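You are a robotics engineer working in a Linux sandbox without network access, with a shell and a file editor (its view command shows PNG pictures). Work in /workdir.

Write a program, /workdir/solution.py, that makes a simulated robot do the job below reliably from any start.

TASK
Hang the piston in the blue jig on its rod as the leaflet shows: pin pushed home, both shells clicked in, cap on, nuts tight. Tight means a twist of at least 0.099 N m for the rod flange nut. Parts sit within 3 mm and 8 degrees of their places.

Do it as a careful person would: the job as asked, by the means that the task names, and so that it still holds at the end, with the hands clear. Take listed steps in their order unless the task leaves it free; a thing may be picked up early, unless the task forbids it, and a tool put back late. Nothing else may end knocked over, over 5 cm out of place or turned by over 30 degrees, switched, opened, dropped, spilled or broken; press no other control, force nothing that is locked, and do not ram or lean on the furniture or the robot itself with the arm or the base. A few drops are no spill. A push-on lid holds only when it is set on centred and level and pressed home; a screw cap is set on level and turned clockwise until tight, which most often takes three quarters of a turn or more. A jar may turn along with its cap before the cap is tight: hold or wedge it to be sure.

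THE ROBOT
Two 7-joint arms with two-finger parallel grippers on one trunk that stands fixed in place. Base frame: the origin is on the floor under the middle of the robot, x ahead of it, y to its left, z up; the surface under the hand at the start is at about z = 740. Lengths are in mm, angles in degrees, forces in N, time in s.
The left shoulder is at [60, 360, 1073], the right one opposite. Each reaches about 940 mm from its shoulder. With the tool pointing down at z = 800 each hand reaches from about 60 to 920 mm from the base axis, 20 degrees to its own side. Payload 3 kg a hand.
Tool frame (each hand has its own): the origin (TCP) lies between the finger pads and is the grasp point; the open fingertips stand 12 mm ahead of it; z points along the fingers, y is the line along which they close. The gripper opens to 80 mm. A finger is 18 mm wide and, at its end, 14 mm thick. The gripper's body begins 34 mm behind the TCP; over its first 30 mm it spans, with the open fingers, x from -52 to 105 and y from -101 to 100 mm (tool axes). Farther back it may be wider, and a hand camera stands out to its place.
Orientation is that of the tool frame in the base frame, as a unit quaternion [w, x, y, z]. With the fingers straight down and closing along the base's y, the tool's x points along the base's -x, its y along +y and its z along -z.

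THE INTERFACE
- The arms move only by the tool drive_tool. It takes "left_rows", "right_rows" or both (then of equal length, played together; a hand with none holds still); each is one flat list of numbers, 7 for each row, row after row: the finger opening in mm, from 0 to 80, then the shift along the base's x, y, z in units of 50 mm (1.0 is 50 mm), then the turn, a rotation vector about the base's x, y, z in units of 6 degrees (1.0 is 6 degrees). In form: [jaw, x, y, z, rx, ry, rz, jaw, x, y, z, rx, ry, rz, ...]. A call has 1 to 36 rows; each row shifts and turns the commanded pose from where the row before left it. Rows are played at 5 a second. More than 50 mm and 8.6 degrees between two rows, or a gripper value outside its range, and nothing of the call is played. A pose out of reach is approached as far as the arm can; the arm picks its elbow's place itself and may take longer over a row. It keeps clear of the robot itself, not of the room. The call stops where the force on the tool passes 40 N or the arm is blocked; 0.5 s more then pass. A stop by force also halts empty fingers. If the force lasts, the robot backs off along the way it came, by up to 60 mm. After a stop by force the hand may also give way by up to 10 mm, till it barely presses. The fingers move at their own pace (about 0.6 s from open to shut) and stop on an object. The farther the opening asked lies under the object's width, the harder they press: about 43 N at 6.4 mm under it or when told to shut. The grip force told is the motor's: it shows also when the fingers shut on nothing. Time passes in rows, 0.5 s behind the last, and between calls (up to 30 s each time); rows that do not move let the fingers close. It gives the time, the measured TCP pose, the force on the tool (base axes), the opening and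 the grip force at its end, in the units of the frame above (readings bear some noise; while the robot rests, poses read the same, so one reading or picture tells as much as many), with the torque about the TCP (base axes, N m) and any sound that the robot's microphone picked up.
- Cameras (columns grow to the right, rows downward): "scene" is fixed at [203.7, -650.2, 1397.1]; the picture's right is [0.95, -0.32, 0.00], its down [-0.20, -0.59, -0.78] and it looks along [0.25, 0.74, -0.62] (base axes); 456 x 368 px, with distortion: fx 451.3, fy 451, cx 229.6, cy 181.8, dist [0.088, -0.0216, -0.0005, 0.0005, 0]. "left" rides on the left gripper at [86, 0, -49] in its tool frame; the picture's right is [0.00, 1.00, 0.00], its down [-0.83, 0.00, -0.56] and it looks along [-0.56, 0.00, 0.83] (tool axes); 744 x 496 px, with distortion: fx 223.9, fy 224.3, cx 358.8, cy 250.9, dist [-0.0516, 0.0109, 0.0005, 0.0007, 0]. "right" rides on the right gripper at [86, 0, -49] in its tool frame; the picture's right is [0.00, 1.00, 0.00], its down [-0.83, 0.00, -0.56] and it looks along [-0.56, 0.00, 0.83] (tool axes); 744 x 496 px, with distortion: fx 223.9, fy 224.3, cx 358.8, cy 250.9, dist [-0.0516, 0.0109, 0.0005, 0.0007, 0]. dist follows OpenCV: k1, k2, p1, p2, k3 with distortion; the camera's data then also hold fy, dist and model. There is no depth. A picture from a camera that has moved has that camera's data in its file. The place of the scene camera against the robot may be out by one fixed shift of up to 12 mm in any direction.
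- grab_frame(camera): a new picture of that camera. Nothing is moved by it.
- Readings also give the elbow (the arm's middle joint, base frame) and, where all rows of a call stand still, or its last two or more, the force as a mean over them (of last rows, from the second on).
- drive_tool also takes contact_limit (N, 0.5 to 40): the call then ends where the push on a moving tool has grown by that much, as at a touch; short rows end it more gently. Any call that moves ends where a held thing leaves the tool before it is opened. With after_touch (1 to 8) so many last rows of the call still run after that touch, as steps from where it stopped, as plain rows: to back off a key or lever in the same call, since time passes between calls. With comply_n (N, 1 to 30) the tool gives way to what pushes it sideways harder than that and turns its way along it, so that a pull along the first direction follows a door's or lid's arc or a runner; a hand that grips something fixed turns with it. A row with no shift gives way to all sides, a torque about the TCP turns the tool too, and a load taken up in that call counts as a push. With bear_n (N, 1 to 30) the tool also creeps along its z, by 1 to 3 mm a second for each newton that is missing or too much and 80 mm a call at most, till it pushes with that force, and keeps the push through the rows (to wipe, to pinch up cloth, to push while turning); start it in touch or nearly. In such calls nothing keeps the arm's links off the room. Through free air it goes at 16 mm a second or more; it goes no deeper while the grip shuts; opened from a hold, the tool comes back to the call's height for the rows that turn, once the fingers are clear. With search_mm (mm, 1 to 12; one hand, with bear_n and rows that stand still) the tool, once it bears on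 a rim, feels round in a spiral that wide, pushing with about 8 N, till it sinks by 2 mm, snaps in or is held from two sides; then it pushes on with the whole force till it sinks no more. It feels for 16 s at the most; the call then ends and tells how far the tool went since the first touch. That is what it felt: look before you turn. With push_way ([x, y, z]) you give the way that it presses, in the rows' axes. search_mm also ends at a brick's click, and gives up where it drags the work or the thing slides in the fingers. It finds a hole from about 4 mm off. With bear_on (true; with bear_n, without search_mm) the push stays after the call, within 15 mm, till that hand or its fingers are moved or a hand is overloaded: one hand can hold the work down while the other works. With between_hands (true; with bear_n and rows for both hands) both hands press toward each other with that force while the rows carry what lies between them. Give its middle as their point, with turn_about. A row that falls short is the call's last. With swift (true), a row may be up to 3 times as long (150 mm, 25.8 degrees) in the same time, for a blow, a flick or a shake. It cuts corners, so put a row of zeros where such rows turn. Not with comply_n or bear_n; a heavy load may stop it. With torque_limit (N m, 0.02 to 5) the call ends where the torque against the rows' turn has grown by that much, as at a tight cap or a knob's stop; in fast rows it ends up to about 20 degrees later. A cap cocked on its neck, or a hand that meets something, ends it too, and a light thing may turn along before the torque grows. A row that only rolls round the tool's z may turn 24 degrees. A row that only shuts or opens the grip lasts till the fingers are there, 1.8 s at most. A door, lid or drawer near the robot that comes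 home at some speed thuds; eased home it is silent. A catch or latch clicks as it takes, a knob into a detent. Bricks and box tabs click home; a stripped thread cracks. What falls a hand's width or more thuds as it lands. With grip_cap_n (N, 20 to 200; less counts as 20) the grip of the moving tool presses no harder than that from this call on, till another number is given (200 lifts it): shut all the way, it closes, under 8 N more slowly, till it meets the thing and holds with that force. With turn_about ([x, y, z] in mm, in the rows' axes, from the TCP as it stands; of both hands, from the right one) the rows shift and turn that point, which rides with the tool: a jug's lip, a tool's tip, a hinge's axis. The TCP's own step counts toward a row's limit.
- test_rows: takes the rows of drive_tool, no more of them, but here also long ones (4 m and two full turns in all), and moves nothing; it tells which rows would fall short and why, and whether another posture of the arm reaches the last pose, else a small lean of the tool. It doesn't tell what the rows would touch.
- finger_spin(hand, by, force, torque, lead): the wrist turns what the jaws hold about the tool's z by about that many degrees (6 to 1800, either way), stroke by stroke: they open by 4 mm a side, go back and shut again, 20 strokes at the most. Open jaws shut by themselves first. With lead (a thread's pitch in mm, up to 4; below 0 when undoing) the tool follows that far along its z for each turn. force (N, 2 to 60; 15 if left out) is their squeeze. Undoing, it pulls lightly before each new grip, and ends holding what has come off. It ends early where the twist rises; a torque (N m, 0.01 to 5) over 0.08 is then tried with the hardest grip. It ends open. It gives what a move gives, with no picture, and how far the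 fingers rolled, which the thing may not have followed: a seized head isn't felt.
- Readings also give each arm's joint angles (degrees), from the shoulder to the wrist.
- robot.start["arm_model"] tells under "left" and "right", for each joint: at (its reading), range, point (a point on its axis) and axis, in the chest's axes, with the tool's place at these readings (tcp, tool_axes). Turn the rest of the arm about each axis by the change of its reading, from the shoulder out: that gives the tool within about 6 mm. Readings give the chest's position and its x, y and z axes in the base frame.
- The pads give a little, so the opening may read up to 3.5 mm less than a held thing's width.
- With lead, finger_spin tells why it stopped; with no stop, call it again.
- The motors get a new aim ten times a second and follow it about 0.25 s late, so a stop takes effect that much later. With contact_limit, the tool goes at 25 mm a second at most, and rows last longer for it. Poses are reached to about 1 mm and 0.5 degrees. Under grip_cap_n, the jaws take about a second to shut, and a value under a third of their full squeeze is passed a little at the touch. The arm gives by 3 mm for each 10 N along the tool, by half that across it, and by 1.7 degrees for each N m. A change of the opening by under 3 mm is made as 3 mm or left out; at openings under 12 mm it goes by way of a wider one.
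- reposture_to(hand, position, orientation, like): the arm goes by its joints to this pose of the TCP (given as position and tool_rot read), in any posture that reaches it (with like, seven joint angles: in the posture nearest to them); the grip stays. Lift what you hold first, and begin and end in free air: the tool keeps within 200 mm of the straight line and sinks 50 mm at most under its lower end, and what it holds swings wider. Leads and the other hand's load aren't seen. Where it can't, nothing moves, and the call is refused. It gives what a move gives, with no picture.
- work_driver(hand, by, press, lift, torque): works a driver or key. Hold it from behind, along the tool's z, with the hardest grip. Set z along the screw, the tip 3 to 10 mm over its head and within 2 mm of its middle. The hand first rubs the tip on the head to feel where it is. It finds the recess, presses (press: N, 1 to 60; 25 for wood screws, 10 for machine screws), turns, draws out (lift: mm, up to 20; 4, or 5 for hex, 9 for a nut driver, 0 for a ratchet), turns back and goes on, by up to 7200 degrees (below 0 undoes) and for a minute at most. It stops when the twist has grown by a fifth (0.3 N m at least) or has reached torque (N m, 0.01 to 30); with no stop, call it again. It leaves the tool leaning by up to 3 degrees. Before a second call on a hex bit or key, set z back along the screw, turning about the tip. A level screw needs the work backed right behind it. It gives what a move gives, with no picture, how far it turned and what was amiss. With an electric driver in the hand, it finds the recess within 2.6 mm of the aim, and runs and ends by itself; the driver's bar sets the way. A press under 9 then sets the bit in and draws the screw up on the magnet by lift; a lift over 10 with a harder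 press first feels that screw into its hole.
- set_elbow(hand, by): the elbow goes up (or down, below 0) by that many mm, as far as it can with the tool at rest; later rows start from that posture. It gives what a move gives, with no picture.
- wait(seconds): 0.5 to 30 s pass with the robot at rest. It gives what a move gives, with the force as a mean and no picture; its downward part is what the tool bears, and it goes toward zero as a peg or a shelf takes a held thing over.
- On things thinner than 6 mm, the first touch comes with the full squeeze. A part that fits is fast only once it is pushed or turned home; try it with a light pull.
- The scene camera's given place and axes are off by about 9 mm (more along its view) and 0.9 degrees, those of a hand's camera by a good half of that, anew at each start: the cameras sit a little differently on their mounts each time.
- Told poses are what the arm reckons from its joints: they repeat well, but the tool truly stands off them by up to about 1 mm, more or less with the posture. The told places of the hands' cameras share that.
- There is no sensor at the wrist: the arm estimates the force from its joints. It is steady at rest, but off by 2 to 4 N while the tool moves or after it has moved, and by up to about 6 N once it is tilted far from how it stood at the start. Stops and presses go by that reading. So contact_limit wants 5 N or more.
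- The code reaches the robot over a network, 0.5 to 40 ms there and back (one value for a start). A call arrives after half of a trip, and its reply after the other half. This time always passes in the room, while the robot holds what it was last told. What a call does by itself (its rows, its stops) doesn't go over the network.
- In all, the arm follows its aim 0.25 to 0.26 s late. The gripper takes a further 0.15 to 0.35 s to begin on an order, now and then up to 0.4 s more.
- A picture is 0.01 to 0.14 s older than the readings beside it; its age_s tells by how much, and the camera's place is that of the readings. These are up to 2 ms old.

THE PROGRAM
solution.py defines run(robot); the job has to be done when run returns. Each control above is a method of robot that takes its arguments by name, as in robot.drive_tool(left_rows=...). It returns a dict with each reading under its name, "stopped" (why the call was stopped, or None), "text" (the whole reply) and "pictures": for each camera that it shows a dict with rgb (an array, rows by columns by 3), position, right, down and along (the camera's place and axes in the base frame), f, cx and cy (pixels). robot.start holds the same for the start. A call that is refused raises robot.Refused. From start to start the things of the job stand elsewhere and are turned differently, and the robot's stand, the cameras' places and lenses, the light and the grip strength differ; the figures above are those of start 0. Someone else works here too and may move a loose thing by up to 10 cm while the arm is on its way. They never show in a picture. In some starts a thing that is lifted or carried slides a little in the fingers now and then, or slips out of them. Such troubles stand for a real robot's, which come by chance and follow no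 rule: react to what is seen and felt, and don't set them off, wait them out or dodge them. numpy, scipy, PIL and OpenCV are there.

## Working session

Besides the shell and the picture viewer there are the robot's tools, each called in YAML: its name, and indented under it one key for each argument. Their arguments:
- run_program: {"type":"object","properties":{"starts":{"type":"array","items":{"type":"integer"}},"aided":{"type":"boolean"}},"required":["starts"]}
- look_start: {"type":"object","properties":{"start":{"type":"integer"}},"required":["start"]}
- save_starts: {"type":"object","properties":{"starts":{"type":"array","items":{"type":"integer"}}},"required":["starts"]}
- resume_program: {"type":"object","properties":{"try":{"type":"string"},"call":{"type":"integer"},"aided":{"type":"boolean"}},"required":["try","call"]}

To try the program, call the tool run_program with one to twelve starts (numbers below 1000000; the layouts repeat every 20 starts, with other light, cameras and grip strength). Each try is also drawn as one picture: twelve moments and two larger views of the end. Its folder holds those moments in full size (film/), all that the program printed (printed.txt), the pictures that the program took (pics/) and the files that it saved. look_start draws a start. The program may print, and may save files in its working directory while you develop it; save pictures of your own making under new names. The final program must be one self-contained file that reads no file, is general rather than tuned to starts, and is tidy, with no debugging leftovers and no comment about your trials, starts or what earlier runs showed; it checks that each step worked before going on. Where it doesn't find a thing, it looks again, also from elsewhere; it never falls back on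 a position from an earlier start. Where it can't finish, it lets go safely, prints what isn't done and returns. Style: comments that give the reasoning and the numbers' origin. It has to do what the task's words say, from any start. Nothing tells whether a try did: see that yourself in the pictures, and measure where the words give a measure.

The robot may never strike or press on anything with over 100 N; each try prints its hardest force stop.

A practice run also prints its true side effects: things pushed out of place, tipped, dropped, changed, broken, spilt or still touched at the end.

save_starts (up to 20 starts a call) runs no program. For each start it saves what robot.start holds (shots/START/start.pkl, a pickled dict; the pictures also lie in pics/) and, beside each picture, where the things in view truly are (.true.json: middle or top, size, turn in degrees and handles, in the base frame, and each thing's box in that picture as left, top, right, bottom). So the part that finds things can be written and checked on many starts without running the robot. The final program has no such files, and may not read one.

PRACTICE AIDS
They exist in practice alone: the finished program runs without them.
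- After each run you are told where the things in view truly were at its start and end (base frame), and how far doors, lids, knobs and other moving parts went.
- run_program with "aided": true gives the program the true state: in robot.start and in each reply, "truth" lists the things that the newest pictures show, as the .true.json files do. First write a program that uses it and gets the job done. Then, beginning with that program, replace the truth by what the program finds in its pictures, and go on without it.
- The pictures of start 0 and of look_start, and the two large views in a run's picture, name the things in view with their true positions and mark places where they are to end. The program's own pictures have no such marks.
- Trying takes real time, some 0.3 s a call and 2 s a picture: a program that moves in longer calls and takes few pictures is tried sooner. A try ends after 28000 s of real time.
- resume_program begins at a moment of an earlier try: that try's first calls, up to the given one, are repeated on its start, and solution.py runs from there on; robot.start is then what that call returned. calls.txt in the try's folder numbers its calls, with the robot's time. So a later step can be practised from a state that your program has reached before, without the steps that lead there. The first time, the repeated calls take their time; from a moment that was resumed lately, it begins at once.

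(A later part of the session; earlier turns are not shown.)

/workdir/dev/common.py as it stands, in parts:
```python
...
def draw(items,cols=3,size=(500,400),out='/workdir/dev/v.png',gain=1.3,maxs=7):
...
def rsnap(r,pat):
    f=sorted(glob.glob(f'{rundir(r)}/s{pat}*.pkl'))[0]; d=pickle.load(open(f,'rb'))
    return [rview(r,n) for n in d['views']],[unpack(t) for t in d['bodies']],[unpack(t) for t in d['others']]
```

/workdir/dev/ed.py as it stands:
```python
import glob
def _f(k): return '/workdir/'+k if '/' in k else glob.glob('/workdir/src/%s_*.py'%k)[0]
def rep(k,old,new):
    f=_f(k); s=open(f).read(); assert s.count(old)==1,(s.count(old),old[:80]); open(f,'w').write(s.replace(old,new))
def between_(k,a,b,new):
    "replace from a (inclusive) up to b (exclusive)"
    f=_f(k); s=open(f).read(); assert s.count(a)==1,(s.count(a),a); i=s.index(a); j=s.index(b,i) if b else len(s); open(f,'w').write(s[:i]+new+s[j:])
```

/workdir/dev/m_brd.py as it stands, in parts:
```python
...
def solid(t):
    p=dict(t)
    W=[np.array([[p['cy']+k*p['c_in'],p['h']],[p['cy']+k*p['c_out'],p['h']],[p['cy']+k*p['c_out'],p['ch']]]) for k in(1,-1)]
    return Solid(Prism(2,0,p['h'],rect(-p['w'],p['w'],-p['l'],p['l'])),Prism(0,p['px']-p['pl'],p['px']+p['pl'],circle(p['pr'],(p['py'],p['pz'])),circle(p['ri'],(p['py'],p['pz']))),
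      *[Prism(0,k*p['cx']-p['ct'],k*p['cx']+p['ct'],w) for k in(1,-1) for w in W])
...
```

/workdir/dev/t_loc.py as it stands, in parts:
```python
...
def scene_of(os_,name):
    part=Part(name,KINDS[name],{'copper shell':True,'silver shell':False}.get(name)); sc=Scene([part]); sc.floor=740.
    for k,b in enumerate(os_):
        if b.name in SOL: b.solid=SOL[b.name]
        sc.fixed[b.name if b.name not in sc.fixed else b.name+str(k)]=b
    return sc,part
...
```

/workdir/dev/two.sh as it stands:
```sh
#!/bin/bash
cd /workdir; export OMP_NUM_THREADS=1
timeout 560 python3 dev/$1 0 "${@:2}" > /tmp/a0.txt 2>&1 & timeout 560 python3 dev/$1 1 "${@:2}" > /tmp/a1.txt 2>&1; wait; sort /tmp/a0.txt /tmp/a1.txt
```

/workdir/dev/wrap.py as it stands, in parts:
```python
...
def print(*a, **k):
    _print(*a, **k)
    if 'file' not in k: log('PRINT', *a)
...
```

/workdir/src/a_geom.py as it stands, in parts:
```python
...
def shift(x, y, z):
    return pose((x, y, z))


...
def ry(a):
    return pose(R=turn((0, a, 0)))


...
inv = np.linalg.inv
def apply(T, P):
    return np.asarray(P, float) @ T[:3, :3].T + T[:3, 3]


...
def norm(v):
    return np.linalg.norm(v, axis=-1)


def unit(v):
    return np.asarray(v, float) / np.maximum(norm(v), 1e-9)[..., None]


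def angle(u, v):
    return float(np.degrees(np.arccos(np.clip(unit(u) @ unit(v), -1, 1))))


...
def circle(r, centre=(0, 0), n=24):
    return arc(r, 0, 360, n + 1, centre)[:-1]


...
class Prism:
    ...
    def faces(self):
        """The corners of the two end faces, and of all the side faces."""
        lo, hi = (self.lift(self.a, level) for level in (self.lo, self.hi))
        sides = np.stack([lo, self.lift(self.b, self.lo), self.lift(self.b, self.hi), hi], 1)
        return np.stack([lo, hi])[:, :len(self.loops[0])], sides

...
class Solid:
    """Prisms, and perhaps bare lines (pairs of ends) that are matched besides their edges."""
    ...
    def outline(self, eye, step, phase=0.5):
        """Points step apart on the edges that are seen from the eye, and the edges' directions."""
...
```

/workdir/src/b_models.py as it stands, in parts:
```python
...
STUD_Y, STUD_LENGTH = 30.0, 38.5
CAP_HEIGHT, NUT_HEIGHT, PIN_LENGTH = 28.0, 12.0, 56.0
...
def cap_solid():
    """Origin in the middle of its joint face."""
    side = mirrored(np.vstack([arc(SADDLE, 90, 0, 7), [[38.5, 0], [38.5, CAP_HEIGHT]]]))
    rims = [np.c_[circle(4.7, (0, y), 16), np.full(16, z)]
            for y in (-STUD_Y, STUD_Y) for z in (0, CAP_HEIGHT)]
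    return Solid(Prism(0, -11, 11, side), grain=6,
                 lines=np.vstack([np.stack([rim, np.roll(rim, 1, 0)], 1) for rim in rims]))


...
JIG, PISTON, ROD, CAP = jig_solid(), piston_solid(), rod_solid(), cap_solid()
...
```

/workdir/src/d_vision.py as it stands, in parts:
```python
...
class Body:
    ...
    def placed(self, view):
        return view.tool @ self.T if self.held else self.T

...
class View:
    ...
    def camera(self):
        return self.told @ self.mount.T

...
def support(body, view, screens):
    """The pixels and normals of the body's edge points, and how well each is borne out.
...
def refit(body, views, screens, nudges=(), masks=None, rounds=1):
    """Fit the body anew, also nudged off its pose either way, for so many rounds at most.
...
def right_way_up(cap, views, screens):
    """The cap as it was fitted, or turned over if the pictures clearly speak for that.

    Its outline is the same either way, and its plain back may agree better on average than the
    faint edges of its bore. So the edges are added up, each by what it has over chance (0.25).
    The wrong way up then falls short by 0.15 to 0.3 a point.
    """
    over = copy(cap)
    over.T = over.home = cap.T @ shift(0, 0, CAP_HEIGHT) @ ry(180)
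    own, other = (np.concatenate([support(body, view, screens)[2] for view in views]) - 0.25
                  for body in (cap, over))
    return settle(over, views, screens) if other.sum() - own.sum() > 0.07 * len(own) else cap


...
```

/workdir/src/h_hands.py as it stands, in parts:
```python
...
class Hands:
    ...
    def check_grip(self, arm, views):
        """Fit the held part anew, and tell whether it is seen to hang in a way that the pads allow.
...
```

```bash
cd /workdir && cat src/f_scene.py; cat src/e_kinds.py
```

```text
# ---------------------------------------------------------------------------------------------
# What is known of the bench
# ---------------------------------------------------------------------------------------------

TOLD_BENCH = 740.0      # the height that the robot's description gives
OVER_ALL = 270.0        # nothing on the bench is taller than the leaflet
BENCH_CORNER = -245, 305        # its front left corner, from the jig
PLACE_WIDTH = 760.0     # from its left edge to the things of the next work place
DOUBTFUL, SURE = 0.33, 0.45     # scores: true fits seldom lie under the one, false over the other
PLAIN = 0.62            # and fits that are askew stay under this
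STANDING = (4, 4, 0.01, 0.01, 0.01, 10)     # how far a fit may move a fixture


class Setback(Exception):
    """Something went wrong in a way from which the step can be tried again."""


class Part:
    def __init__(self, name, kind, copper=None):
        self.name, self.kind, self.solid, self.copper = name, kind, kind.solid, copper
        self.body = None    # where it lies, or how it is held; None while it is lost
        self.last = None    # the point where it was lost
        self.hunches = []       # what looked most like it at the last search, the best first
        self.hemmed_in = []     # points where it could not be gripped
        self.seat = self.route = None   # where it is to go and how, once it is its turn

    @property
    def middle(self):
        return apply(self.body.T, self.solid.middle)

    @property
    def lost_over_seat(self):
        """Then it may have fallen into its place, or part of the way."""
        return (self.body is None and self.last is not None and self.seat is not None and any(
            norm((self.last - apply(body.T, self.solid.middle))[:2]) < 20
            for body in self.seat.landings(self)))

    def lying(self, T, prior):
        level = rz(np.degrees(np.arctan2(T[1, 0], T[0, 0])))
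        return Body(self.solid, T, prior, level, self.solid.middle)

    def looks_like(self, body, views, screens):
        """What edges do not tell: the shells' colours, and which way up a nut stands."""
        if self.kind is NUT_KIND and abs(body.T[2, 2]) > 0.9:
            eyes = [view.camera[:3, 3] - body.T[:3, 3] for view in views]
            shares = [six_sidedness(body, view, screens) for view, eye in zip(views, eyes)
                      if norm(eye) < 260 and angle(eye, (0, 0, 1)) < 25]
            shares = [share for share in shares if share is not None]
            on_head = max(shares) < 0.22 if shares else self.body and self.body.T[2, 2] < -0.9
            return bool(on_head) == (body.T[2, 2] < 0)
        return self.copper is None or self.copper == (warmth(body, views, screens) > 0.16)

    def lose(self, tool=np.eye(4)):
        self.last, self.body = apply(tool, self.middle), None


class Scene:
    """The things that stay where they are (the growing assembly too), and the loose parts."""

    def __init__(self, parts):
        self.floor = TOLD_BENCH + OVER_ALL      # till the jig is found
        self.fixed, self.loose = {}, list(parts)
        self.decoys = deque(maxlen=3)   # what lately passed for a part from afar, but not from near
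        self.unseen = []

    def bodies(self, *without):
        known = [*self.fixed.values(), *(part.body for part in self.loose)]
        return [b for b in known if b and b not in without]

    def room(self, *without):
        return Room(self.floor, [b for b in self.bodies(*without) if not b.held] + self.unseen)

    @contextmanager
    def minding(self, part):
        """Keep the hands out of the space over the jig, if that is where a large part was lost."""
        if part.kind in (ROD_KIND, CAP_KIND) and part.last is not None:
            off = part.last - self.beside_jig(0, 0)
            if norm(off[:2]) < 100 and off[2] > 60:
                self.unseen = [Body(OVER_JIG, self.fixed["jig"].T)]
        try:
            yield
        finally:
            self.unseen = []

    def disbelieve(self, part):
        self.decoys.append(part.body)
        part.lose()

    def beside_jig(self, dx, dy, dz=0.0):
        return self.fixed["jig"].T[:3, 3] + (dx, dy, dz)

    def to_edge(self, points):
        """How far from the bench's front and left edge."""
        return ((points - self.beside_jig(*BENCH_CORNER))[..., :2] * (1, -1)).min(-1)

    def own_share(self, centre, half):
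        """The middle and half sizes of a patch, cut to this work place, off the bench's edges."""
        x, y, _ = self.beside_jig(*BENCH_CORNER) + (12, -12, 0)
        ends = np.clip(centre[:2] + np.outer((-1, 1), half), (x, y - PLACE_WIDTH), (np.inf, y))
        return np.r_[ends.mean(0), self.floor], (ends[1] - ends[0]) / 2

    def ground(self, points):
        """The height of the bench under these points, or of the board or the jig's plate."""
        heights = np.full(len(points), self.floor)
        for body, prism in ((b, p) for b in self.fixed.values() for p in b.solid.prisms if p.floor):
            heights[prism.contains(apply(inv(body.T), points)[:, :2])] = self.floor + prism.hi
        return heights

    def risk(self, points):
        """The rough chance of losing a part that falls on this way: it bounces half its height."""
        share = np.maximum(self.to_edge(points), 0) / (points[:, 2] - self.floor)
        return np.exp(-3 * share ** 2).mean() / 2

    def find_jig(self, view):
        """Look for the jig, roughly, in one picture from high up."""
        centre = 600, view.camera[1, 3], TOLD_BENCH
        search = Search(JIG, [view], [view.uncovered([])], centre, (330, 330), 3.0)
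        strength, T = search.places(np.eye(4), range(-20, 21, 4), points=150)[0]
        if strength < 0.18:     # other things on the bench reach 0.17 at most
            return False
        self.floor = TOLD_BENCH
        # Till it is seen, the leaflet is taken to stand as near behind the jig as it can.
        self.fixed = {"jig": Body(JIG, T), "piston": Body(PISTON, T @ shift(0, 0, BORE_HEIGHT)),
                      "leaflet": Body(LEAFLET, shift(125, 0, 0) @ pose(T[:3, 3])),
                      "neighbour": Body(NEIGHBOUR, pose(T[:3, 3]))}
        return True

    def calibrate(self, views):
        """Fit the jig, the piston and the cameras' mounts together.

        The finger pads fix each camera's shift, and the jig seen from all sides its turn.
        """
        mounts = list({id(view.mount): view.mount for view in views}.values())
        pads = Body(pad_solid(views[0].opening), np.eye(4), held=True)
        jig = Body(JIG, self.fixed["jig"].T, (10, 10, 2, 0.01, 0.01, 3))
        fit([jig, pads], views, (6, 4, 3, 2), [self.fixed["piston"]], mounts)
        # The pictures give the height to about 1 mm; a told height that agrees is the better one.
        if abs(jig.T[2, 3] - TOLD_BENCH) < 3:
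            jig.T[2, 3] = TOLD_BENCH
        jig = Body(JIG, jig.T, (3, 3, 0.01, 0.01, 0.01, 1))
        piston = Body(PISTON, jig.T @ shift(0, 0, BORE_HEIGHT), (0.5, 0.5, 0.3, 0.01, 0.01, 1.5))
        fit([jig, piston, pads], views, (3, 2, 1.5), mounts=mounts)
        self.floor = jig.T[2, 3]
        self.fixed.update(jig=jig, piston=piston)
        return min(jig.score, piston.score) > DOUBTFUL

    def find_fixtures(self, views):
        """Find the leaflet, the tray and the pin's board, which the hands have to keep off."""
        for name, solid, centre, half, cell, yaws in (
                ("leaflet", LEAFLET, (180, 0), (150, 200), 4.0, range(-30, 31, 2)),
                ("tray", TRAY, (-20, -100), (260, 440), 3.0, range(0, 180, 4)),
                ("board", BOARD, (-20, -50), (260, 360), 2.5, range(0, 360, 3))):
            screens = self.bodies(self.fixed.get(name))
            masks = [view.uncovered(screens) for view in views]
            search = Search(solid, views, masks, self.beside_jig(*centre), half, cell)
            found = [(strength, fit([Body(solid, T, STANDING)], views, (5, 3, 2), screens))
                     for strength, T in search.places(np.eye(4), yaws, points=150)]
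            best = max(found, key=lambda f: f[0] + f[1].score / 2)[1]
            if best.score > DOUBTFUL:
                self.fixed[name] = best

    def take_stock(self, views):
        """Look in pictures of the whole work place for the fixtures, and for each lost part."""
        self.find_fixtures(views)
        for part in self.loose:
            if part.body is None:
                self.locate(part, views, self.beside_jig(-20, -50), (260, 360))

    def expected(self, part):
        """Where the part is likely to be, each pose with a bonus over what a search finds."""
        guesses = []
        if part.body:
            # In shadow a part may show too few edges for a fit, so a sure one is not given up soon.
            flat, sure = part.body.prior[2] < LEANING[2], part.body.score > SURE
            guesses.append((part.body.again(), (0.04 if flat else -0.06) + 0.08 * sure))
        elif part.lost_over_seat:
            guesses += [(body, 0.04) for body in part.seat.landings(part)]
        if part.kind is PIN_KIND and "board" in self.fixed:
            # The pin mirrors what is round it, so its edges mislead; its rails are more exact.
            board = self.fixed["board"].T
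            guesses += [(Body(PIN, board @ shift(x, 0, 0) @ PIN_ON_BOARD, (4, *[0.01] * 5), board),
                         0.15) for x in range(-15, 16, 5)]
        return guesses

    def merit(self, part, body):
        """The score, made up for a fallen nut: on the bench it gets 0.4, a standing one 0.55."""
        fallen = abs(body.T[2, 2]) < 0.3 and body.T[2, 3] < self.floor + 10
        return body.score + 0.06 * (fallen and part.kind is NUT_KIND and part.last is not None)

    def locate(self, part, views, centre, half):
        """Find the part within half (x, y) of the centre. Returns the find's merit, or 0."""
        if not views:
            return 0.0
        kind, screens = part.kind, [*self.bodies(part.body), *self.decoys]
        masks = [view.uncovered(screens) for view in views]
        patch = self.own_share(centre, half)

        def search(patch, cell, rests, lifts, count, ground=None):
            grid = Search(part.solid, views, masks, *patch, cell, ground)
            # From one turn to the next the part's far end moves by two cells.
            yaws = np.arange(0, 180, np.degrees(2 * cell / part.solid.radius))
            # Most parts look much the same when turned by half, so both ways get their chance.
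            strengths, guesses = zip(*[
                (strength + bonus / 2, (part.lying(T, prior), bonus))
                for (rest, prior, bonus), way in product(rests, (0, 180))
                for strength, T in grid.places(rest, yaws + way, 3, lifts)])
            middles = np.array([apply(body.T, part.solid.middle) for body, _ in guesses])
            # When the whole work place is searched, one false place must not take up all tries.
            handicap = 0.025 * (max(half) > 200)
            return [guesses[k] for k in varied(np.array(strengths), middles, count, handicap)]

        def touches(body):
            return room.tree.query(apply(body.T, part.solid.skin))[0].min() < 6

        def possible(body):
            skin = apply(body.T, part.solid.skin)
            return (skin[:, 2] < self.ground(skin) - 4).mean() < 0.07

        def judge(guesses):
            for body, bonus in guesses:
                # Searched guesses could borrow the edges of other things.
                settle(body, views, screens, masks if bonus < 0.04 else None)
                if bonus < 0.1 and not (possible(body)
                                        and weakest_side(body, views, screens) > 0.15 * body.score):
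                    continue
                if self.merit(part, body) + bonus / 2 <= DOUBTFUL:
                    faint.append(body)
                elif part.looks_like(body, views, screens):
                    # A freer fit always scores better, so leaning needs a cause and a true tilt.
                    idle = body.prior[2] == LEANING[2] and not (
                        touches(body) and kind.off_level(body.T) > 2.5)
                    found.append((self.merit(part, body) + bonus - 0.12 * idle, body))
            found.sort(key=lambda f: -f[0])
            part.hunches = [body for _, body in found] + sorted(faint, key=lambda b: -b.score)

        found, faint, room = [], [], self.room(part.body)
        near = [(body, bonus) for body, bonus in self.expected(part)
                if (np.abs(apply(body.T, part.solid.middle) - centre)[:2] < half).all()]
        # The first way of lying is the usual one, unless the part has been lost.
        level = [(rest.T, rest.prior, -0.04 * (k > 0 and part.last is None))
                 for k, rest in enumerate(kind.rests)]
        guesses = near + search(patch, kind.cell, level, [0], 8, self.ground)
        judge(guesses)
        for body in part.hunches[:2 * (not found or found[0][0] < SURE)]:
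            # Long edges draw the search off some ways of lying, so the best places get them all.
            spot = self.own_share(apply(body.T, part.solid.middle), (5, 5))
            judge(search(spot, kind.cell, level, [0], 8, self.ground))
        if not found or found[0][0] < (PLAIN if touches(found[0][1]) else SURE):
            # It may lean on something. Such fits often catch on wrong edges, and are shaken free.
            leaning = [(T, LEANING, -0.08) for T in [rest.T for rest in kind.rests] + kind.tilts]
            guesses = ([(part.lying(body.T, LEANING), -0.08) for body, _ in guesses[:3]]
                       + search(patch, kind.cell + 1, leaning, range(6), 12))
            judge(guesses)
            best = sorted((body for body, _ in guesses if possible(body)), key=lambda b: -b.score)
            judge([(refit(body, views, screens, TUMBLES, masks, 4), -0.08) for body in best[:3]
                   if 0.25 < body.score < PLAIN and touches(body)])
        if not found:
            return 0.0
        merit, body = found[0]
        if kind is CAP_KIND:
            body = right_way_up(body, views, screens)
        start = apply(body.home, part.solid.skin)[:, 2].min()
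        if body.prior[5] >= FLAT[5]:
            body = refit(body, views, screens, NUDGES, masks)
        # The pictures' heights are good to 1 mm; what the part lies on is known better.
        lowest = apply(body.T, part.solid.skin)[:, 2].min()
        body.T[2, 3] += max(self.floor, start if body.prior[2] < 1 else lowest) - lowest
        part.body = body
        return merit


# ---------------------------------------------------------------------------------------------
# How the parts can lie and be held
# ---------------------------------------------------------------------------------------------

TIGHTEST = 0.8          # least clearance of the hand: the arm is only good to about that
STAND_OFF = 45.0        # the hand comes in and goes out along its z over this distance
LET_GO = 8.0            # the jaws open by this much to let go
MOVE = 10.0             # the cost of picking a part up once; a strained posture costs 2 to 4
TIP_EDGE = shift(8.75, 0, -12.2)    # the TCP, from the tips' edge away from the camera
DOWN = ry(180)          # the tool pointing down, its camera toward the robot

# How far a fit may move a part that lies flat, one that may roll, and one that leans on something.
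FLAT, ROLLING = (4, 4, 0.3, 0.05, 0.05, 10), (4, 4, 0.3, 3, 0.05, 10)
# A fit can catch on the wrong edge; it is then freed by one of these steps along the bench.
NUDGES = [(3, 0, 0, 0, 0, 0), (0, 3, 0, 0, 0, 0), (0, 0, 0, 0, 0, 6), (0, 0, 0, 0, 0, 15)]
ASIDE = [(2, 0, 0, 0, 0, 0), (0, 2, 0, 0, 0, 0)]    # about as far as the arm's postures disagree
TUMBLES = np.diag([3, 3, 3, 14, 14, 14])
LEANING, SEATED = (5, 5, 5, 15, 15, 15), (2, 2, 3, 3, 3, 5)
# The same for a part between the pads, as it was gripped and after it has slid.
HELD, SLID = (2, 0.3, 0.7, 0.3, 1.5, 0.3), (2, 0.3, 2, 0.3, 5, 0.3)

# A grip: the tool's pose in the part's frame. Only a final one can bring the part to its place.
Grip = namedtuple("Grip", "T width cost final")
# A way of lying, with the poses from which the part falls into it: (turn off it, height, cost).
Rest = namedtuple("Rest", "T prior drops", defaults=(FLAT, ()))


def grips(point, axis, leans, depth, width, cost=0.0, final=False, aside=0.0):
    """Grips that close along one axis of the part, with the camera on either side.

    The point lies `depth` ahead of the TCP. At a lean of 180 the tool comes from the part's +z
    (from its -y when it closes along z).
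    """
    across = {"x": rz(90), "y": np.eye(4), "z": rx(90)}[axis]
    return [Grip(shift(*point) @ across @ ry(lean) @ shift(aside, 0, -depth) @ rz(side),
                 width, cost, final) for lean in leans for side in (0, 180)]


class Kind:
    """A sort of part.

    Its twins are the turns that leave it as it was. The jaws come at it `slack` wider than it
    is. It is searched for in grids of `cell` mm.
    """

    def __init__(self, solid, twins, all_grips, rests, slack, cell=1.5):
        self.solid, self.twins, self.cell = solid, np.array(twins), cell
        # Leave out the grips in which the part itself would reach the gripper's body.
        itself = Room(-np.inf, [Body(solid, np.eye(4))])
        usable = [g for g in all_grips if itself.for_hand(g.T[None], 200, 200)[0] > 0]
        self.grips = np.array([twin @ g.T for g in usable for twin in twins])
        self.width, self.cost, self.final = (np.repeat(x, len(twins))
                                             for x in list(zip(*usable))[1:])
        self.slack = np.maximum(slack, 22 - self.width)     # a shell's thin wall is curved
        self.rests = [rest._replace(
            T=solid.grounded(rest.T),
            drops=[(shift(0, 0, height) @ solid.grounded(off @ rest.T), height, cost)
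                   for off, height, cost in [(np.eye(4), 0, 0), *rest.drops]]) for rest in rests]
        # Which grips take the part out of each way of lying, and at what cost they leave it there.
        self.takes = np.array([self.off_bench(rest.T, self.slack) for rest in self.rests])
        self.leaves = np.array([
            np.min([self.any_twin(np.where(self.off_bench(T, LET_GO), cost, np.inf))
                    for T, _, cost in rest.drops], 0) for rest in self.rests])

    def off_bench(self, T, slack):
        return hand_height(T @ self.grips, self.width + slack) >= TIGHTEST

    def off_level(self, T):
        """How far its far end is tilted out of the nearest way of lying."""
        ups = np.array([rest.T[2, :3] for rest in self.rests]) @ self.twins[:, :3, :3]
        return norm(ups - T[2, :3]).min() * self.solid.radius

    def any_twin(self, costs):
        """Once the part is held, a grip is as good as the best of its twins."""
        return np.repeat(costs.reshape(-1, len(self.twins)).min(1), len(self.twins))

    def route(self, finals, home=None):
        """What is still to pay from each way of lying, and from each grip by putting it down.

        The route ends with one of the grips that have a cost in `finals`, or lying as `home`.
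        """
        to_go = np.where(np.arange(len(self.rests)) == home, 0, np.inf)
        for _ in range(len(self.rests) + 1):
            after = (self.leaves + to_go[:, None]).min(0)
            by_grip = MOVE + self.cost + np.minimum(after, finals)
            to_go = np.minimum(to_go, np.where(self.takes, by_grip, np.inf).min(1))
        return to_go, after

    @cached_property
    def tilts(self):
        """Poses for the ways it may lean on something low, about 16 degrees apart."""
        ups = []
        for up in np.vstack([hemisphere(80), -hemisphere(80)]):
            if not ups or (self.twins[:, :3, :3] @ up @ np.transpose(ups)).max() < 0.98:
                ups.append(up)
        turns = [turn(unit(np.cross(up, (0, 0, 1))) * angle(up, (0, 0, 1))) for up in ups]
        poses = [self.solid.grounded(pose(R=R)) for R in turns]
        return [T for T in poses if apply(T, self.solid.middle)[2] < 45]


HALF_TURN = [np.eye(4), rz(180)]

# The rod is held across its shank. With the camera on the small end's side, a lean of 122 keeps
# the camera over the bench when the rod stands; on the other side, 108 keeps it off the studs.
# If it has fallen on its narrow side, it is let go 26 degrees askew, past its balance at 19.
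ROD_KIND = Kind(ROD, HALF_TURN, [
    *grips((0, 0, 57), "y", [122], 6, 22.8, 0.5, final=True),
    *grips((0, 0, 62), "y", [108], 5, 23.3, final=True),
    *grips((0, 0, 62), "y", [55, 90], 7, 23.3),
    *grips((0, 0, 0), "y", [55, 90, 125], 7, 27, 3),
    *grips((0, 0, 55), "x", [80], 3, 14, 0.5),
], [Rest(ry(90), FLAT, [(rx(a) @ ry(-15) @ rx(90), 3, 1) for a in (-26, 26)]), Rest(rx(75))],
    slack=18, cell=2.5)

# The pin is held by its last 9 mm, so that most of it can enter the piston.
PIN_KIND = Kind(PIN, [flip @ rx(a) for flip in HALF_TURN for a in range(0, 360, 15)], [
    *grips((-30, 0, 8), "y", [153], 0, 18, final=True),
    *grips((-29, 0, 8), "y", [160], 0, 18, 0.5, final=True),
    *grips((-20, 0, 0), "y", [90, 135], 8, 18),
    *grips((0, 0, 0), "y", [180], 9.7, 18),
], [Rest(np.eye(4)), Rest(ry(90))], slack=24)

# A shell can only be fitted while held by the edges of one end, and these are only free when it
# lies on its back. From its edge it is tipped over, held across its ends; the camera's stalk
# keeps that turn 16 degrees short, and it falls the rest. It settles rolled by 11 degrees.
SHELL_OVERLAP = 5.5     # the fingertips reach this far down the end by which it is fitted
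SHELL_KIND = Kind(SHELL, HALF_TURN, [
    *grips((0, 21.4, -0.8), "x", [180], 12.2 - SHELL_OVERLAP, 18, final=True),
    *grips((0, 21.4, -0.8), "x", [169, 191], 12.2 - SHELL_OVERLAP, 18, 0.5, final=True),
    *grips((-13, 0, -1), "y", [138], 0, 45),
    *grips((-10, 0, -3), "y", [90], 0, 45),
    *grips((-12, 0, -2), "y", [55, 70, 115], 0, 45, 0.5),
    *grips((0, 0, -3), "y", [180], 7, 45),
    *grips((0, 0, -21.4), "x", [0, 45], 6, 18, 0.5),
    *[g._replace(T=rx(a) @ g.T) for a in range(-60, 61, 30)
      for g in grips((-3, 0, -21.4), "z", [60, 90, 120], 7, 2, 1.0)],
], [Rest(ry(90)),
    Rest(rx(11), ROLLING, [(ry(16) @ rx(-11), 0, 0.5), (rx(94), 0, 3)]),
    Rest(rx(180))], slack=13)

# The cap is held at one lug, the pads a little toward the side they come from. It is turned over
# in two quarter turns, standing on its end in between.
CAP_KIND = Kind(CAP, HALF_TURN, [
    *[g for lean in range(0, 360, 12)
      for g in grips((0, 30, 14 - 3 * np.cos(np.radians(lean))), "x", [lean], 4, 22,
                     final=abs(lean - 180) <= 48)],
    *grips((0, 33.5, 14), "z", range(0, 360, 15), 8, CAP_HEIGHT, 0.5),
], [Rest(rx(180)), Rest(rx(90)), Rest(np.eye(4)), Rest(ry(90))], slack=14, cell=2.0)
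BORE_UP = 0

# A nut that lies on its side or on its head is tipped by 62 degrees, past its balance at about
# 50. It is so small that it has to be held in a corner of the pads for that.
NUT_KIND = Kind(NUT, [rz(a) for a in range(0, 360, 60)], [
    *grips((0, 0, 6), "y", [180], 9.2, 13, final=True),
    *[g for lean, off in product((160, 145), (-4, -10.5))
      for g in grips((off, 0, 1.8), "y", [lean], 12.2, 13, 1, aside=-9)],
    *grips((0, 0, 6), "y", [0], 9.2, 15),
    *grips((0, 0, 6), "x", [90], 9.2, 15),
    *[g for aside in (-5.5, 5.5) for g in grips((0, 0, 6), "x", [40, 130], 8.9, 15, aside=aside)],
], [*[Rest(T, FLAT, [(rx(a), 3, 1) for a in (-28, 28)]) for T in (np.eye(4), rx(90))],
    Rest(rx(180))], slack=16)
```

```bash
cd /workdir && cat > /tmp/e.py <<'E'
exec(open('/workdir/dev/ed.py').read())
rep('b','''    rims = [np.c_[circle(4.7, (0, y), 16), np.full(16, z)]
            for y in (-STUD_Y, STUD_Y) for z in (0, CAP_HEIGHT)]
''','''    # The holes' rims lie just under the faces. So they are hidden where a face is seen at under
    # 20 degrees: they do not show then, and would only heap their points on the outline.
    rims = [np.c_[circle(4.7, (0, y), 16), np.full(16, z)]
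            for y in (-STUD_Y, STUD_Y) for z in (0.17, CAP_HEIGHT - 0.17)]
''')
E
python3 /tmp/e.py; cat dev/t_slid.py; cat dev/t_flip2.py; cat dev/t_flip.py; cat dev/t_reg.py
```

```text
# held snapshots: compare slid fits with 1 and more rounds against the truth
__name__='x'; exec(open('/workdir/dev/t_loc.py').read())
N={'rod':ROD,'cap':CAP,'pin':PIN}
for f in sorted(glob.glob('/workdir/runs/0[34][15-9]*/s*_refit_*_held.pkl'))[int(sys.argv[1])::2]:
    r=f.split('/')[-2]; tag=f.split('/')[-1][1:-4]; name=tag[10:-5].replace('_',' ')
    d=pickle.load(open(f,'rb'))
    vs,bs,os_=rsnap(r,tag); body=bs[1]; body.score=agreement(bs[0],vs,os_)
    if body.score>0.33: continue
    tr=[t for t in vs[-1].truth if t['name'].endswith(NAMES[name])]
    if not tr: continue
    mid=(0,0,68.5) if name=='rod' else (body.solid.skin.min(0)+body.solid.skin.max(0))/2
    def err(b):
        m=apply(b.placed(vs[-1]),mid); t=min(tr,key=lambda t:norm(np.array(t['centre'])-m))
        return '%.2f e%.1f dt%.0f'%(b.score,norm(t['centre']-m),abs(angle(b.placed(vs[-1])[:3,2],(0,0,1))-t['tilt']))
    loose=Body(body.solid,body.T,SLID,pivot=body.pivot,held=True)
    slides=[(x,0,z,0,0,0) for r_ in (3.5,7) for x,z in arc(r_,0,135,4)]; nud=[*slides,(0,0,0,0,10,0),(0,0,0,0,20,0)]
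    bs[0].score=body.score
    print(r[:3],r[9:],tag[:3],name[:6],len(vs),err(bs[0]),'|',err(refit(loose,vs,os_,nud)),'|',err(refit(loose,vs,os_,nud,rounds=3)),flush=True)
__name__='x'; exec(open('/workdir/dev/t_loc.py').read())
fs=sorted(glob.glob('/workdir/runs/04[126]*/s*_loc_cap.pkl')+glob.glob('/workdir/runs/03[6-9]*/s*_loc_cap.pkl'))
n=0
for f in fs[int(sys.argv[1])::2]:
    r=f.split('/')[-2]; tag=f.split('/')[-1][1:-4]
    vs,bs,os_=rsnap(r,tag)
    if not bs: continue
    b=bs[0]; screens=[o for o in os_ if o.name!='cap']; n+=1
    o=right_way_up(b,vs,screens)
    if o is not b: print('FLIPPED',r,tag,len(vs),b.T[2,:3].round(1),'->',o.T[2,:3].round(1),'%.2f'%o.score,flush=True)
    # the other way: would a wrong fit be set right?
    w=settle(Body(b.solid,b.T@shift(0,0,CAP_HEIGHT)@ry(180),b.prior,b.frame,b.pivot),vs,screens); a=settle(b.again(),vs,screens)
    if o is b and w.score>a.score-0.08 and right_way_up(w,vs,screens) is w: print('not told apart',r,tag,len(vs),b.T[2,:3].round(1),'%.2f vs %.2f'%(a.score,w.score),flush=True)
print('n',n)
__name__='x'; exec(open('/workdir/dev/t_loc.py').read())
FLIP=shift(0,0,CAP_HEIGHT)@ry(180)
def ev(body,views,screens):
    tot=0;cnt=0
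    for v in views:
        _,uv,n=edge_points(body,v,screens)
        if len(uv): tot+=(v.sample(uv,v.edges)[0]*doubled(n)).sum(); cnt+=len(uv)
    return tot,cnt
def own(body,other,views,screens):
    al=[]
    for v in views:
        _,uv,n=edge_points(body,v,screens); _,uo,no=edge_points(other,v,screens,0.9)
        if len(uv) and len(uo):
            far=cKDTree(uo).query(uv)[0]>2
            al+=list((v.sample(uv,v.edges)[0]*doubled(n)).sum(1)[far])
    return np.sum(al)/(len(al)+5),len(al)
fs=sorted(glob.glob('/workdir/runs/04[126]*/s*_loc_cap.pkl')+glob.glob('/workdir/runs/04[126]*/s*_refit_cap_held.pkl')+glob.glob('/workdir/runs/03[89]*/s*_loc_cap.pkl'))
for f in fs[int(sys.argv[1])::2]:
    r=f.split('/')[-2]; tag=f.split('/')[-1][1:-4]
    vs,bs,os_=rsnap(r,tag)
    if not bs: continue
    b=bs[0]; screens=[o for o in os_ if o.name!='cap']
    a=settle(b.again(),vs,screens); 
    o=Body(b.solid,a.T@FLIP,held=b.held)
    (ta,ca),(tb,cb)=ev(a,vs,screens),ev(o,vs,screens)
    oa,ob=own(a,o,vs,screens),own(o,a,vs,screens)
    print('%+.2f'%(oa[0]-ob[0]),r[:3]+r[9:],tag[:3],'held'*b.held,len(vs),'up',a.placed(vs[-1])[2,:3].round(1),'shell'*(len(b.solid.prisms)>1),'mean %.2f %.2f'%(ta/(ca+20),tb/(cb+20)),'sum %+.3f'%(((ta-.25*ca)-(tb-.25*cb))/(ca+1)),'own %.2f/%d %.2f/%d'%(*oa,*ob),flush=True)
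# t_reg.py part RUNGLOB: locate (no earlier pose) on near snapshots of parts that lie flat; print the odd ones
__name__='x'; exec(open('/workdir/dev/t_loc.py').read())
n=0; T=0; lo=0
for f in sorted(glob.glob(f'/workdir/runs/{sys.argv[2]}/s*_loc_*.pkl'))[int(sys.argv[1])::2]:
    d=pickle.load(open(f,'rb'))
    if len(d['views'])>3 or not d['bodies']: continue
    r=f.split('/')[-2]; tag=f.split('/')[-1][1:-4]; name=tag[8:].replace('_',' ')
    vs,bs,os_=rsnap(r,tag); sc,part=scene_of(os_,name)
    tr=[t for t in vs[-1].truth if t['name'].endswith(NAMES[name])]
    if not tr: continue
    mid=(part.solid.skin.min(0)+part.solid.skin.max(0))/2; ref=apply(bs[0].T,mid)
    t=min(tr,key=lambda t:norm(np.array(t['centre'])-ref)); c=np.array(t['centre'])
    if norm(c-ref)>10 or c[2]>800: continue
    t0=time.process_time(); m=sc.locate(part,vs,c+(3,-3,0),(25,25)); T+=time.process_time()-t0; n+=1; lo+=m<SURE
    e=norm(c-apply(part.body.T,mid)) if m else 99
    if e>2.5 or part.body.prior[2]==5: print(r[:3]+':'+r[9:],tag,'tilt',t['tilt'],'e%.1f old %.1f'%(e,norm(c-ref)),('up %s sc %.2f %s'%(part.body.T[2,:3].round(2),part.body.score,'LEAN'*bool(part.body.prior[2]==5))) if m else 'NONE',flush=True)
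print('n',n,'unsure',lo,'cpu/n %.1f'%(T/n))
```

```bash
cd /workdir && cat > dev/t_flip4.py <<'E'
# held cap: check_grip with old and new rims, error against the truth
__name__='x'; exec(open('/workdir/dev/t_loc.py').read())
from types import SimpleNamespace as NS
fs=sorted(glob.glob('/workdir/runs/04[126]*/s*_refit_cap_held.pkl')+glob.glob('/workdir/runs/03[89]*/s*_refit_cap_held.pkl'))
E=[]
for f in fs[int(sys.argv[1])::2]:
    r=f.split('/')[-2]; tag=f.split('/')[-1][1:-4]; out=[]
    for new in (0,1):
        vs,bs,os_=rsnap(r,tag); sc,part=scene_of([o for o in os_ if o.name!='cap'],'cap'); b=part.body=bs[1]
        if new: b.solid=Solid(*b.solid.prisms,lines=CAP.lines)
        tr=[t for t in vs[-1].truth if t['name'].endswith('rod cap')]
        try: ok=Hands.check_grip(NS(scene=sc),NS(part=part),vs)
        except Setback as e: ok='FLIP'
        T=part.body.placed(vs[-1])
        e=norm(tr[0]['centre']-apply(T,(0,0,14))) if tr else -1
        dt=abs(angle(T[:3,2],(0,0,-1))-tr[0]['tilt']) if tr else -1
        out.append((ok,part.body.score,e,dt))
    E.append([out[0][2],out[1][2]])
    if any(o[0] is not True or o[2]>2 or o[3]>4 for o in out): print(r,tag,len(vs),' | '.join('%s %.2f e%.1f dt%.0f'%o for o in out),flush=True)
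print('n',len(E),np.median(E,0),np.mean(E,0))
E
dev/two.sh t_flip4.py
```

```text
039_start49 042_refit_cap_held 1 True 0.73 e2.9 dt0 | True 0.73 e2.9 dt0
039_start62 057_refit_cap_held 1 True 0.71 e3.4 dt1 | True 0.74 e1.2 dt0
041_start72 078_refit_cap_held 2 True 0.75 e2.6 dt1 | True 0.75 e2.6 dt1
041_start86 055_refit_cap_held 1 True 0.69 e2.0 dt0 | True 0.69 e2.1 dt0
042_start75 066_refit_cap_held 1 True 0.60 e2.0 dt0 | True 0.60 e2.1 dt0
042_start78 189_refit_cap_held 2 True 0.34 e1.6 dt0 | True 0.46 e4.9 dt9
042_start80 073_refit_cap_held 1 True 0.60 e2.9 dt0 | True 0.60 e2.9 dt0
042_start80 077_refit_cap_held 2 True 0.72 e6.6 dt0 | True 0.71 e2.5 dt0
042_start84 052_refit_cap_held 1 True 0.48 e2.7 dt0 | True 0.50 e2.7 dt0
046_start74 103_refit_cap_held 2 True 0.66 e2.8 dt0 | True 0.77 e0.3 dt0
046_start82 055_refit_cap_held 1 True 0.70 e2.8 dt1 | True 0.70 e2.8 dt1
046_start87 067_refit_cap_held 2 FLIP 0.79 e5.9 dt176 | True 0.63 e1.7 dt0
046_start87 068_refit_cap_held 1 True 0.79 e14.4 dt21 | True 0.75 e14.4 dt21
046_start88 055_refit_cap_held 2 FLIP 0.74 e1.8 dt180 | FLIP 0.71 e1.9 dt180
046_start89 075_refit_cap_held 2 FLIP 0.45 e1.2 dt0 | FLIP 0.46 e1.2 dt0
n 50 [1.1  1.02] [1.51 1.47]
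n 50 [1.12 1.13] [1.35 1.2 ]
```

```bash
cd /workdir && grep -n "0.17" src/b_models.py && cat > /tmp/q.py <<'E'
__name__='x'; exec(open('/workdir/dev/t_loc.py').read())
items=[]
for r,tag in (('046_start88','055_refit_cap_held'),('046_start89','075_refit_cap_held'),('042_start78','189_refit_cap_held')):
    vs,bs,os_=rsnap(r,tag); b=bs[1]; b.solid=Solid(*b.solid.prisms,lines=CAP.lines); screens=[o for o in os_ if o.name!='cap']
    a=refit(b,vs,screens); o=copy(a); o.T=o.home=a.T@shift(0,0,CAP_HEIGHT)@ry(180)
    for x in (a,o):
        s=np.concatenate([support(x,v,screens)[2] for v in vs]); print(r,len(s),s.mean().round(2),(s-0.25).sum().round(1))
        items.append((vs[-1],[x],r+(' own' if x is a else ' over'),screens))
draw(items,cols=2,size=(460,340))
E
python3 /tmp/q.py
```

```text
58:            for y in (-STUD_Y, STUD_Y) for z in (0.17, CAP_HEIGHT - 0.17)]
046_start88 188 0.64 73.2
046_start88 276 0.67 116.8
046_start89 932 0.32 64.0
046_start89 1654 0.43 300.7
042_start78 402 0.31 25.3
042_start78 204 0.28 5.5
```

View /workdir/dev/v.png

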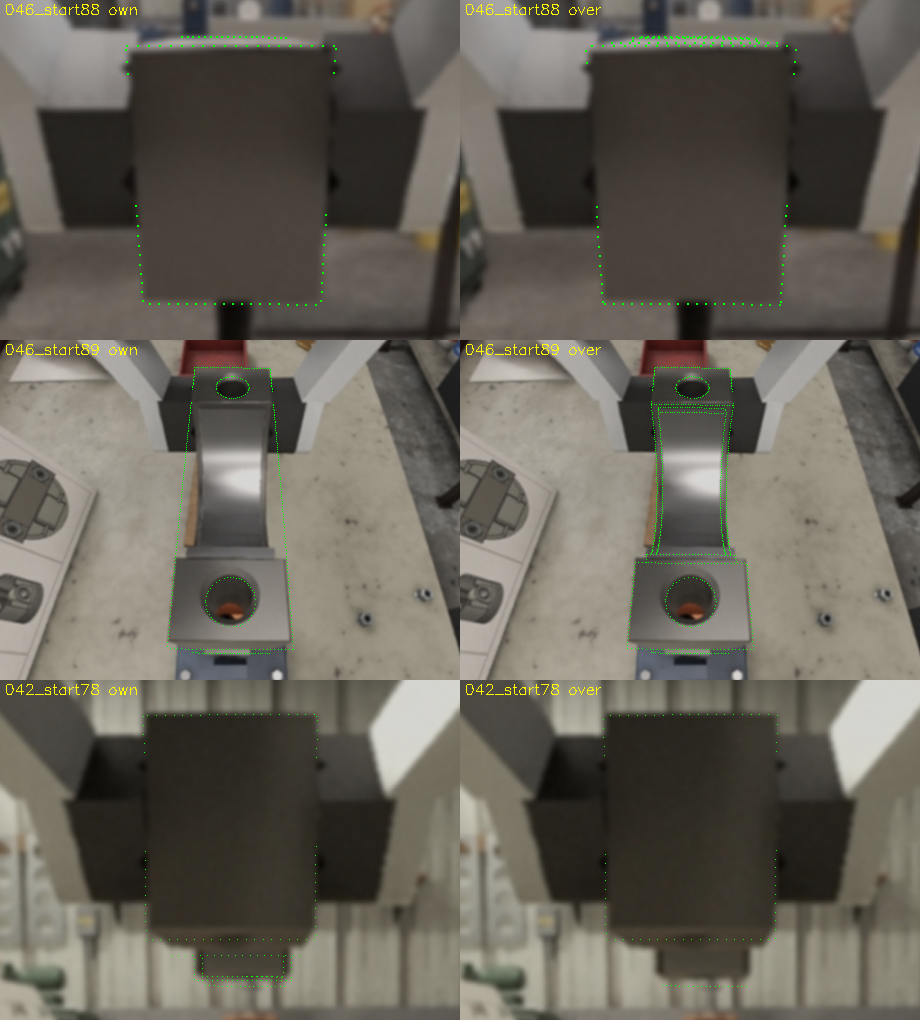

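```bash
cd /workdir && cat > dev/t_flip5.py <<'E'
__name__='x'; exec(open('/workdir/dev/t_loc.py').read())
fs=sorted(glob.glob('/workdir/runs/04[126]*/s*_refit_cap_held.pkl')+glob.glob('/workdir/runs/03[89]*/s*_refit_cap_held.pkl'))
for f in fs[int(sys.argv[1])::2]:
    r=f.split('/')[-2]; tag=f.split('/')[-1][1:-4]
    vs,bs,os_=rsnap(r,tag); b=bs[1]; b.solid=Solid(*b.solid.prisms,lines=CAP.lines); screens=[o for o in os_ if o.name!='cap']
    a=refit(b,vs,screens); o=copy(a); o.T=o.home=a.T@shift(0,0,CAP_HEIGHT)@ry(180)
    own,oth=(np.concatenate([support(x,v,screens)[2] for v in vs])-0.25 for x in (a,o))
    eye=apply(inv(a.placed(vs[-1]))@vs[-1].camera,(0,0,0))-CAP.middle
    print('%03.0f'%np.degrees(np.arccos(abs(unit(eye)[1]))),'%+.2f'%((oth.sum()-own.sum())/len(own)),len(own),len(oth),r[:3]+r[9:],tag[:3])
E
dev/two.sh t_flip5.py | awk '{printf "%s %s %s/%s %s | ", $1,$2,$3,$4,$5; if (NR%4==0) print ""}'
```

```text
002 -0.01 148/148 03954 | 005 -0.01 158/158 03967 | 007 +0.23 188/276 04688 | 007 -0.10 142/98 03849 | 
007 -0.19 118/74 04687 | 008 -0.17 159/95 03849 | 009 -0.17 372/200 04682 | 010 +0.06 194/370 04687 | 
011 -0.17 374/200 03957 | 012 -0.05 402/204 04278 | 012 -0.11 386/190 03964 | 012 -0.12 386/196 04284 | 
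012 -0.17 356/174 04170 | 013 -0.13 404/194 03962 | 013 -0.19 204/102 04689 | 014 -0.10 186/390 04280 | 
015 -0.05 202/414 03861 | 015 -0.11 186/394 04186 | 015 -0.14 204/438 04277 | 015 -0.15 216/444 04685 | 
016 -0.17 190/418 03849 | 016 -0.20 190/412 04681 | 016 -0.23 214/448 04171 | 017 -0.17 202/432 04279 | 
017 -0.21 231/115 03949 | 023 -0.19 426/642 04683 | 023 -0.29 426/630 04274 | 023 -0.30 286/185 03967 | 
023 -0.32 354/554 04674 | 023 -0.33 282/176 04274 | 024 -0.27 346/347 04277 | 024 -0.29 456/642 03863 | 
024 -0.30 315/318 04280 | 024 -0.32 462/640 03856 | 025 -0.27 294/200 03863 | 025 -0.28 476/632 04276 | 
025 -0.32 297/211 03964 | 025 -0.33 291/207 04277 | 025 -0.33 302/209 04171 | 025 -0.34 295/210 04688 | 
025 -0.36 350/355 04277 | 025 -0.41 347/354 04685 | 026 -0.15 297/212 03861 | 026 -0.22 309/224 04169 | 
026 -0.23 297/212 04284 | 026 -0.26 298/217 04275 | 026 -0.28 274/188 04172 | 026 -0.28 315/226 04279 | 
026 -0.28 502/666 03860 | 026 -0.30 220/219 03849 | 026 -0.30 302/213 04278 | 026 -0.30 450/602 04166 | 
026 -0.30 540/708 03965 | 026 -0.31 311/222 04173 | 026 -0.33 506/672 03949 | 026 -0.34 460/618 04169 | 
027 -0.24 291/199 04681 | 027 -0.30 324/233 03954 | 027 -0.33 396/592 04275 | 028 -0.26 380/458 04168 | 
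028 -0.29 430/548 04687 | 028 -0.32 292/186 04687 | 028 -0.34 277/181 03852 | 028 -0.36 208/209 04168 | 
028 -0.36 275/180 03957 | 032 -0.12 495/512 03854 | 034 -0.27 213/223 04688 | 034 -0.28 188/194 04280 | 
046 -0.28 501/461 03860 | 055 -0.25 784/445 04674 | 056 +0.25 932/1654 04689 | 056 -0.20 742/433 04274 | 
058 -0.28 540/447 03967 | 061 -0.24 760/397 03954 | 063 -0.36 456/371 04687 | 076 -0.45 694/1496 04173 | 
079 -0.31 412/309 04689 | 080 -0.34 647/313 04687 | 081 -0.30 592/1224 03852 | 081 -0.31 608/290 04168 | 
082 -0.31 378/293 04168 | 082 -0.34 572/614 03860 | 082 -0.34 662/322 03965 | 083 -0.14 631/303 04682 | 
083 -0.18 710/331 03856 | 083 -0.29 399/299 03949 | 084 -0.12 628/297 03962 | 084 -0.33 563/270 04170 | 
084 -0.35 615/289 04166 | 084 -0.55 595/594 04674 | 084 -0.57 594/596 04274 | 085 -0.28 376/290 04169 | 
085 -0.33 741/346 04683 | 085 -0.34 458/343 03863 | 085 -0.36 568/1228 04172 | 085 -0.38 650/305 04186 | 
085 -0.42 643/300 04276 | 085 -0.58 590/588 04674 | 086 -0.40 714/328 04674 | 087 -0.34 459/349 04171 | 
```

```bash
cd /workdir && cat > /tmp/e.py <<'E'
exec(open('/workdir/dev/ed.py').read())
rep('d','''    The wrong way up then falls short by 0.15 to 0.3 a point.
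    """
    over = copy(cap)
    over.T = over.home = cap.T @ shift(0, 0, CAP_HEIGHT) @ ry(180)
    own, other = (np.concatenate([support(body, view, screens)[2] for view in views]) - 0.25
                  for body in (cap, over))
''','''    The wrong way up then falls short by 0.15 to 0.3 a point. Seen end on, nothing tells.
    """
    def from_the_side(view):
        eye = apply(inv(cap.placed(view)), view.camera[:3, 3]) - CAP.middle
        return 20 < angle(eye, (0, 1, 0)) < 160

    over, telling = copy(cap), list(filter(from_the_side, views))
    over.T = over.home = cap.T @ shift(0, 0, CAP_HEIGHT) @ ry(180)
    own, other = (np.hstack([[], *(support(body, view, screens)[2] for view in telling)]) - 0.25
                  for body in (cap, over))
''')
E
python3 /tmp/e.py; awk 'length>100' src/*.py; sed -i 's/^    b=bs\[0\]; screens/    b=bs[0]; b.solid=Solid(*b.solid.prisms,lines=CAP.lines); screens/' dev/t_flip2.py; dev/two.sh t_flip4.py
```

```text
039_start49 042_refit_cap_held 1 True 0.73 e2.9 dt0 | True 0.73 e2.9 dt0
039_start62 057_refit_cap_held 1 True 0.71 e3.4 dt1 | True 0.74 e1.2 dt0
041_start72 078_refit_cap_held 2 True 0.75 e2.6 dt1 | True 0.75 e2.6 dt1
041_start86 055_refit_cap_held 1 True 0.69 e2.0 dt0 | True 0.69 e2.1 dt0
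042_start75 066_refit_cap_held 1 True 0.60 e2.0 dt0 | True 0.60 e2.1 dt0
042_start78 189_refit_cap_held 2 True 0.34 e1.6 dt0 | True 0.46 e4.9 dt9
042_start80 073_refit_cap_held 1 True 0.60 e2.9 dt0 | True 0.60 e2.9 dt0
042_start80 077_refit_cap_held 2 True 0.72 e6.6 dt0 | True 0.71 e2.5 dt0
042_start84 052_refit_cap_held 1 True 0.48 e2.7 dt0 | True 0.50 e2.7 dt0
046_start74 103_refit_cap_held 2 True 0.66 e2.8 dt0 | True 0.77 e0.3 dt0
046_start82 055_refit_cap_held 1 True 0.70 e2.8 dt1 | True 0.70 e2.8 dt1
046_start87 067_refit_cap_held 2 True 0.76 e7.9 dt4 | True 0.63 e1.7 dt0
046_start87 068_refit_cap_held 1 True 0.79 e14.4 dt21 | True 0.75 e14.4 dt21
046_start89 075_refit_cap_held 2 FLIP 0.45 e1.2 dt0 | FLIP 0.46 e1.2 dt0
n 50 [1.1  1.02] [1.51 1.47]
n 50 [1.12 1.13] [1.4 1.2]
```

```bash
cd /workdir && dev/two.sh t_flip2.py | cut -c1-120
```

```text
FLIPPED 042_start77 142_loc_cap 3 [-0.  0.  1.] -> [ 0.  0. -1.] 0.59
FLIPPED 042_start77 144_loc_cap 2 [0. 0. 1.] -> [-0.  0. -1.] 0.59
FLIPPED 046_start89 071_loc_cap 3 [-0. -0.  1.] -> [ 0. -0. -1.] 0.55
FLIPPED 046_start89 073_loc_cap 2 [-0. -0.  1.] -> [ 0. -0. -1.] 0.54
n 131
n 132
not told apart 036_start44 054_loc_cap 2 [0. 1. 0.] 0.64 vs 0.62
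not told apart 037_start53 060_loc_cap 2 [-0.  1. -0.] 0.51 vs 0.50
not told apart 037_start58 056_loc_cap 2 [-0.  1. -0.] 0.66 vs 0.65
not told apart 039_start57 061_loc_cap 2 [-0.  1.  0.] 0.69 vs 0.68
not told apart 039_start62 059_loc_cap 2 [0. 1. 0.] 0.64 vs 0.64
not told apart 039_start64 054_loc_cap 2 [0. 1. 0.] 0.44 vs 0.45
not told apart 041_start70 053_loc_cap 2 [ 0.  1. -0.] 0.64 vs 0.64
not told apart 041_start73 062_loc_cap 2 [-0.  1.  0.] 0.53 vs 0.51
not told apart 042_start77 134_loc_cap 2 [0. 1. 0.] 0.67 vs 0.66
not told apart 042_start78 187_loc_cap 2 [-0.  1.  0.] 0.55 vs 0.55
not told apart 042_start84 054_loc_cap 2 [ 0.  1. -0.] 0.47 vs 0.45
not told apart 046_start82 057_loc_cap 2 [-0.  1.  0.] 0.49 vs 0.48
```

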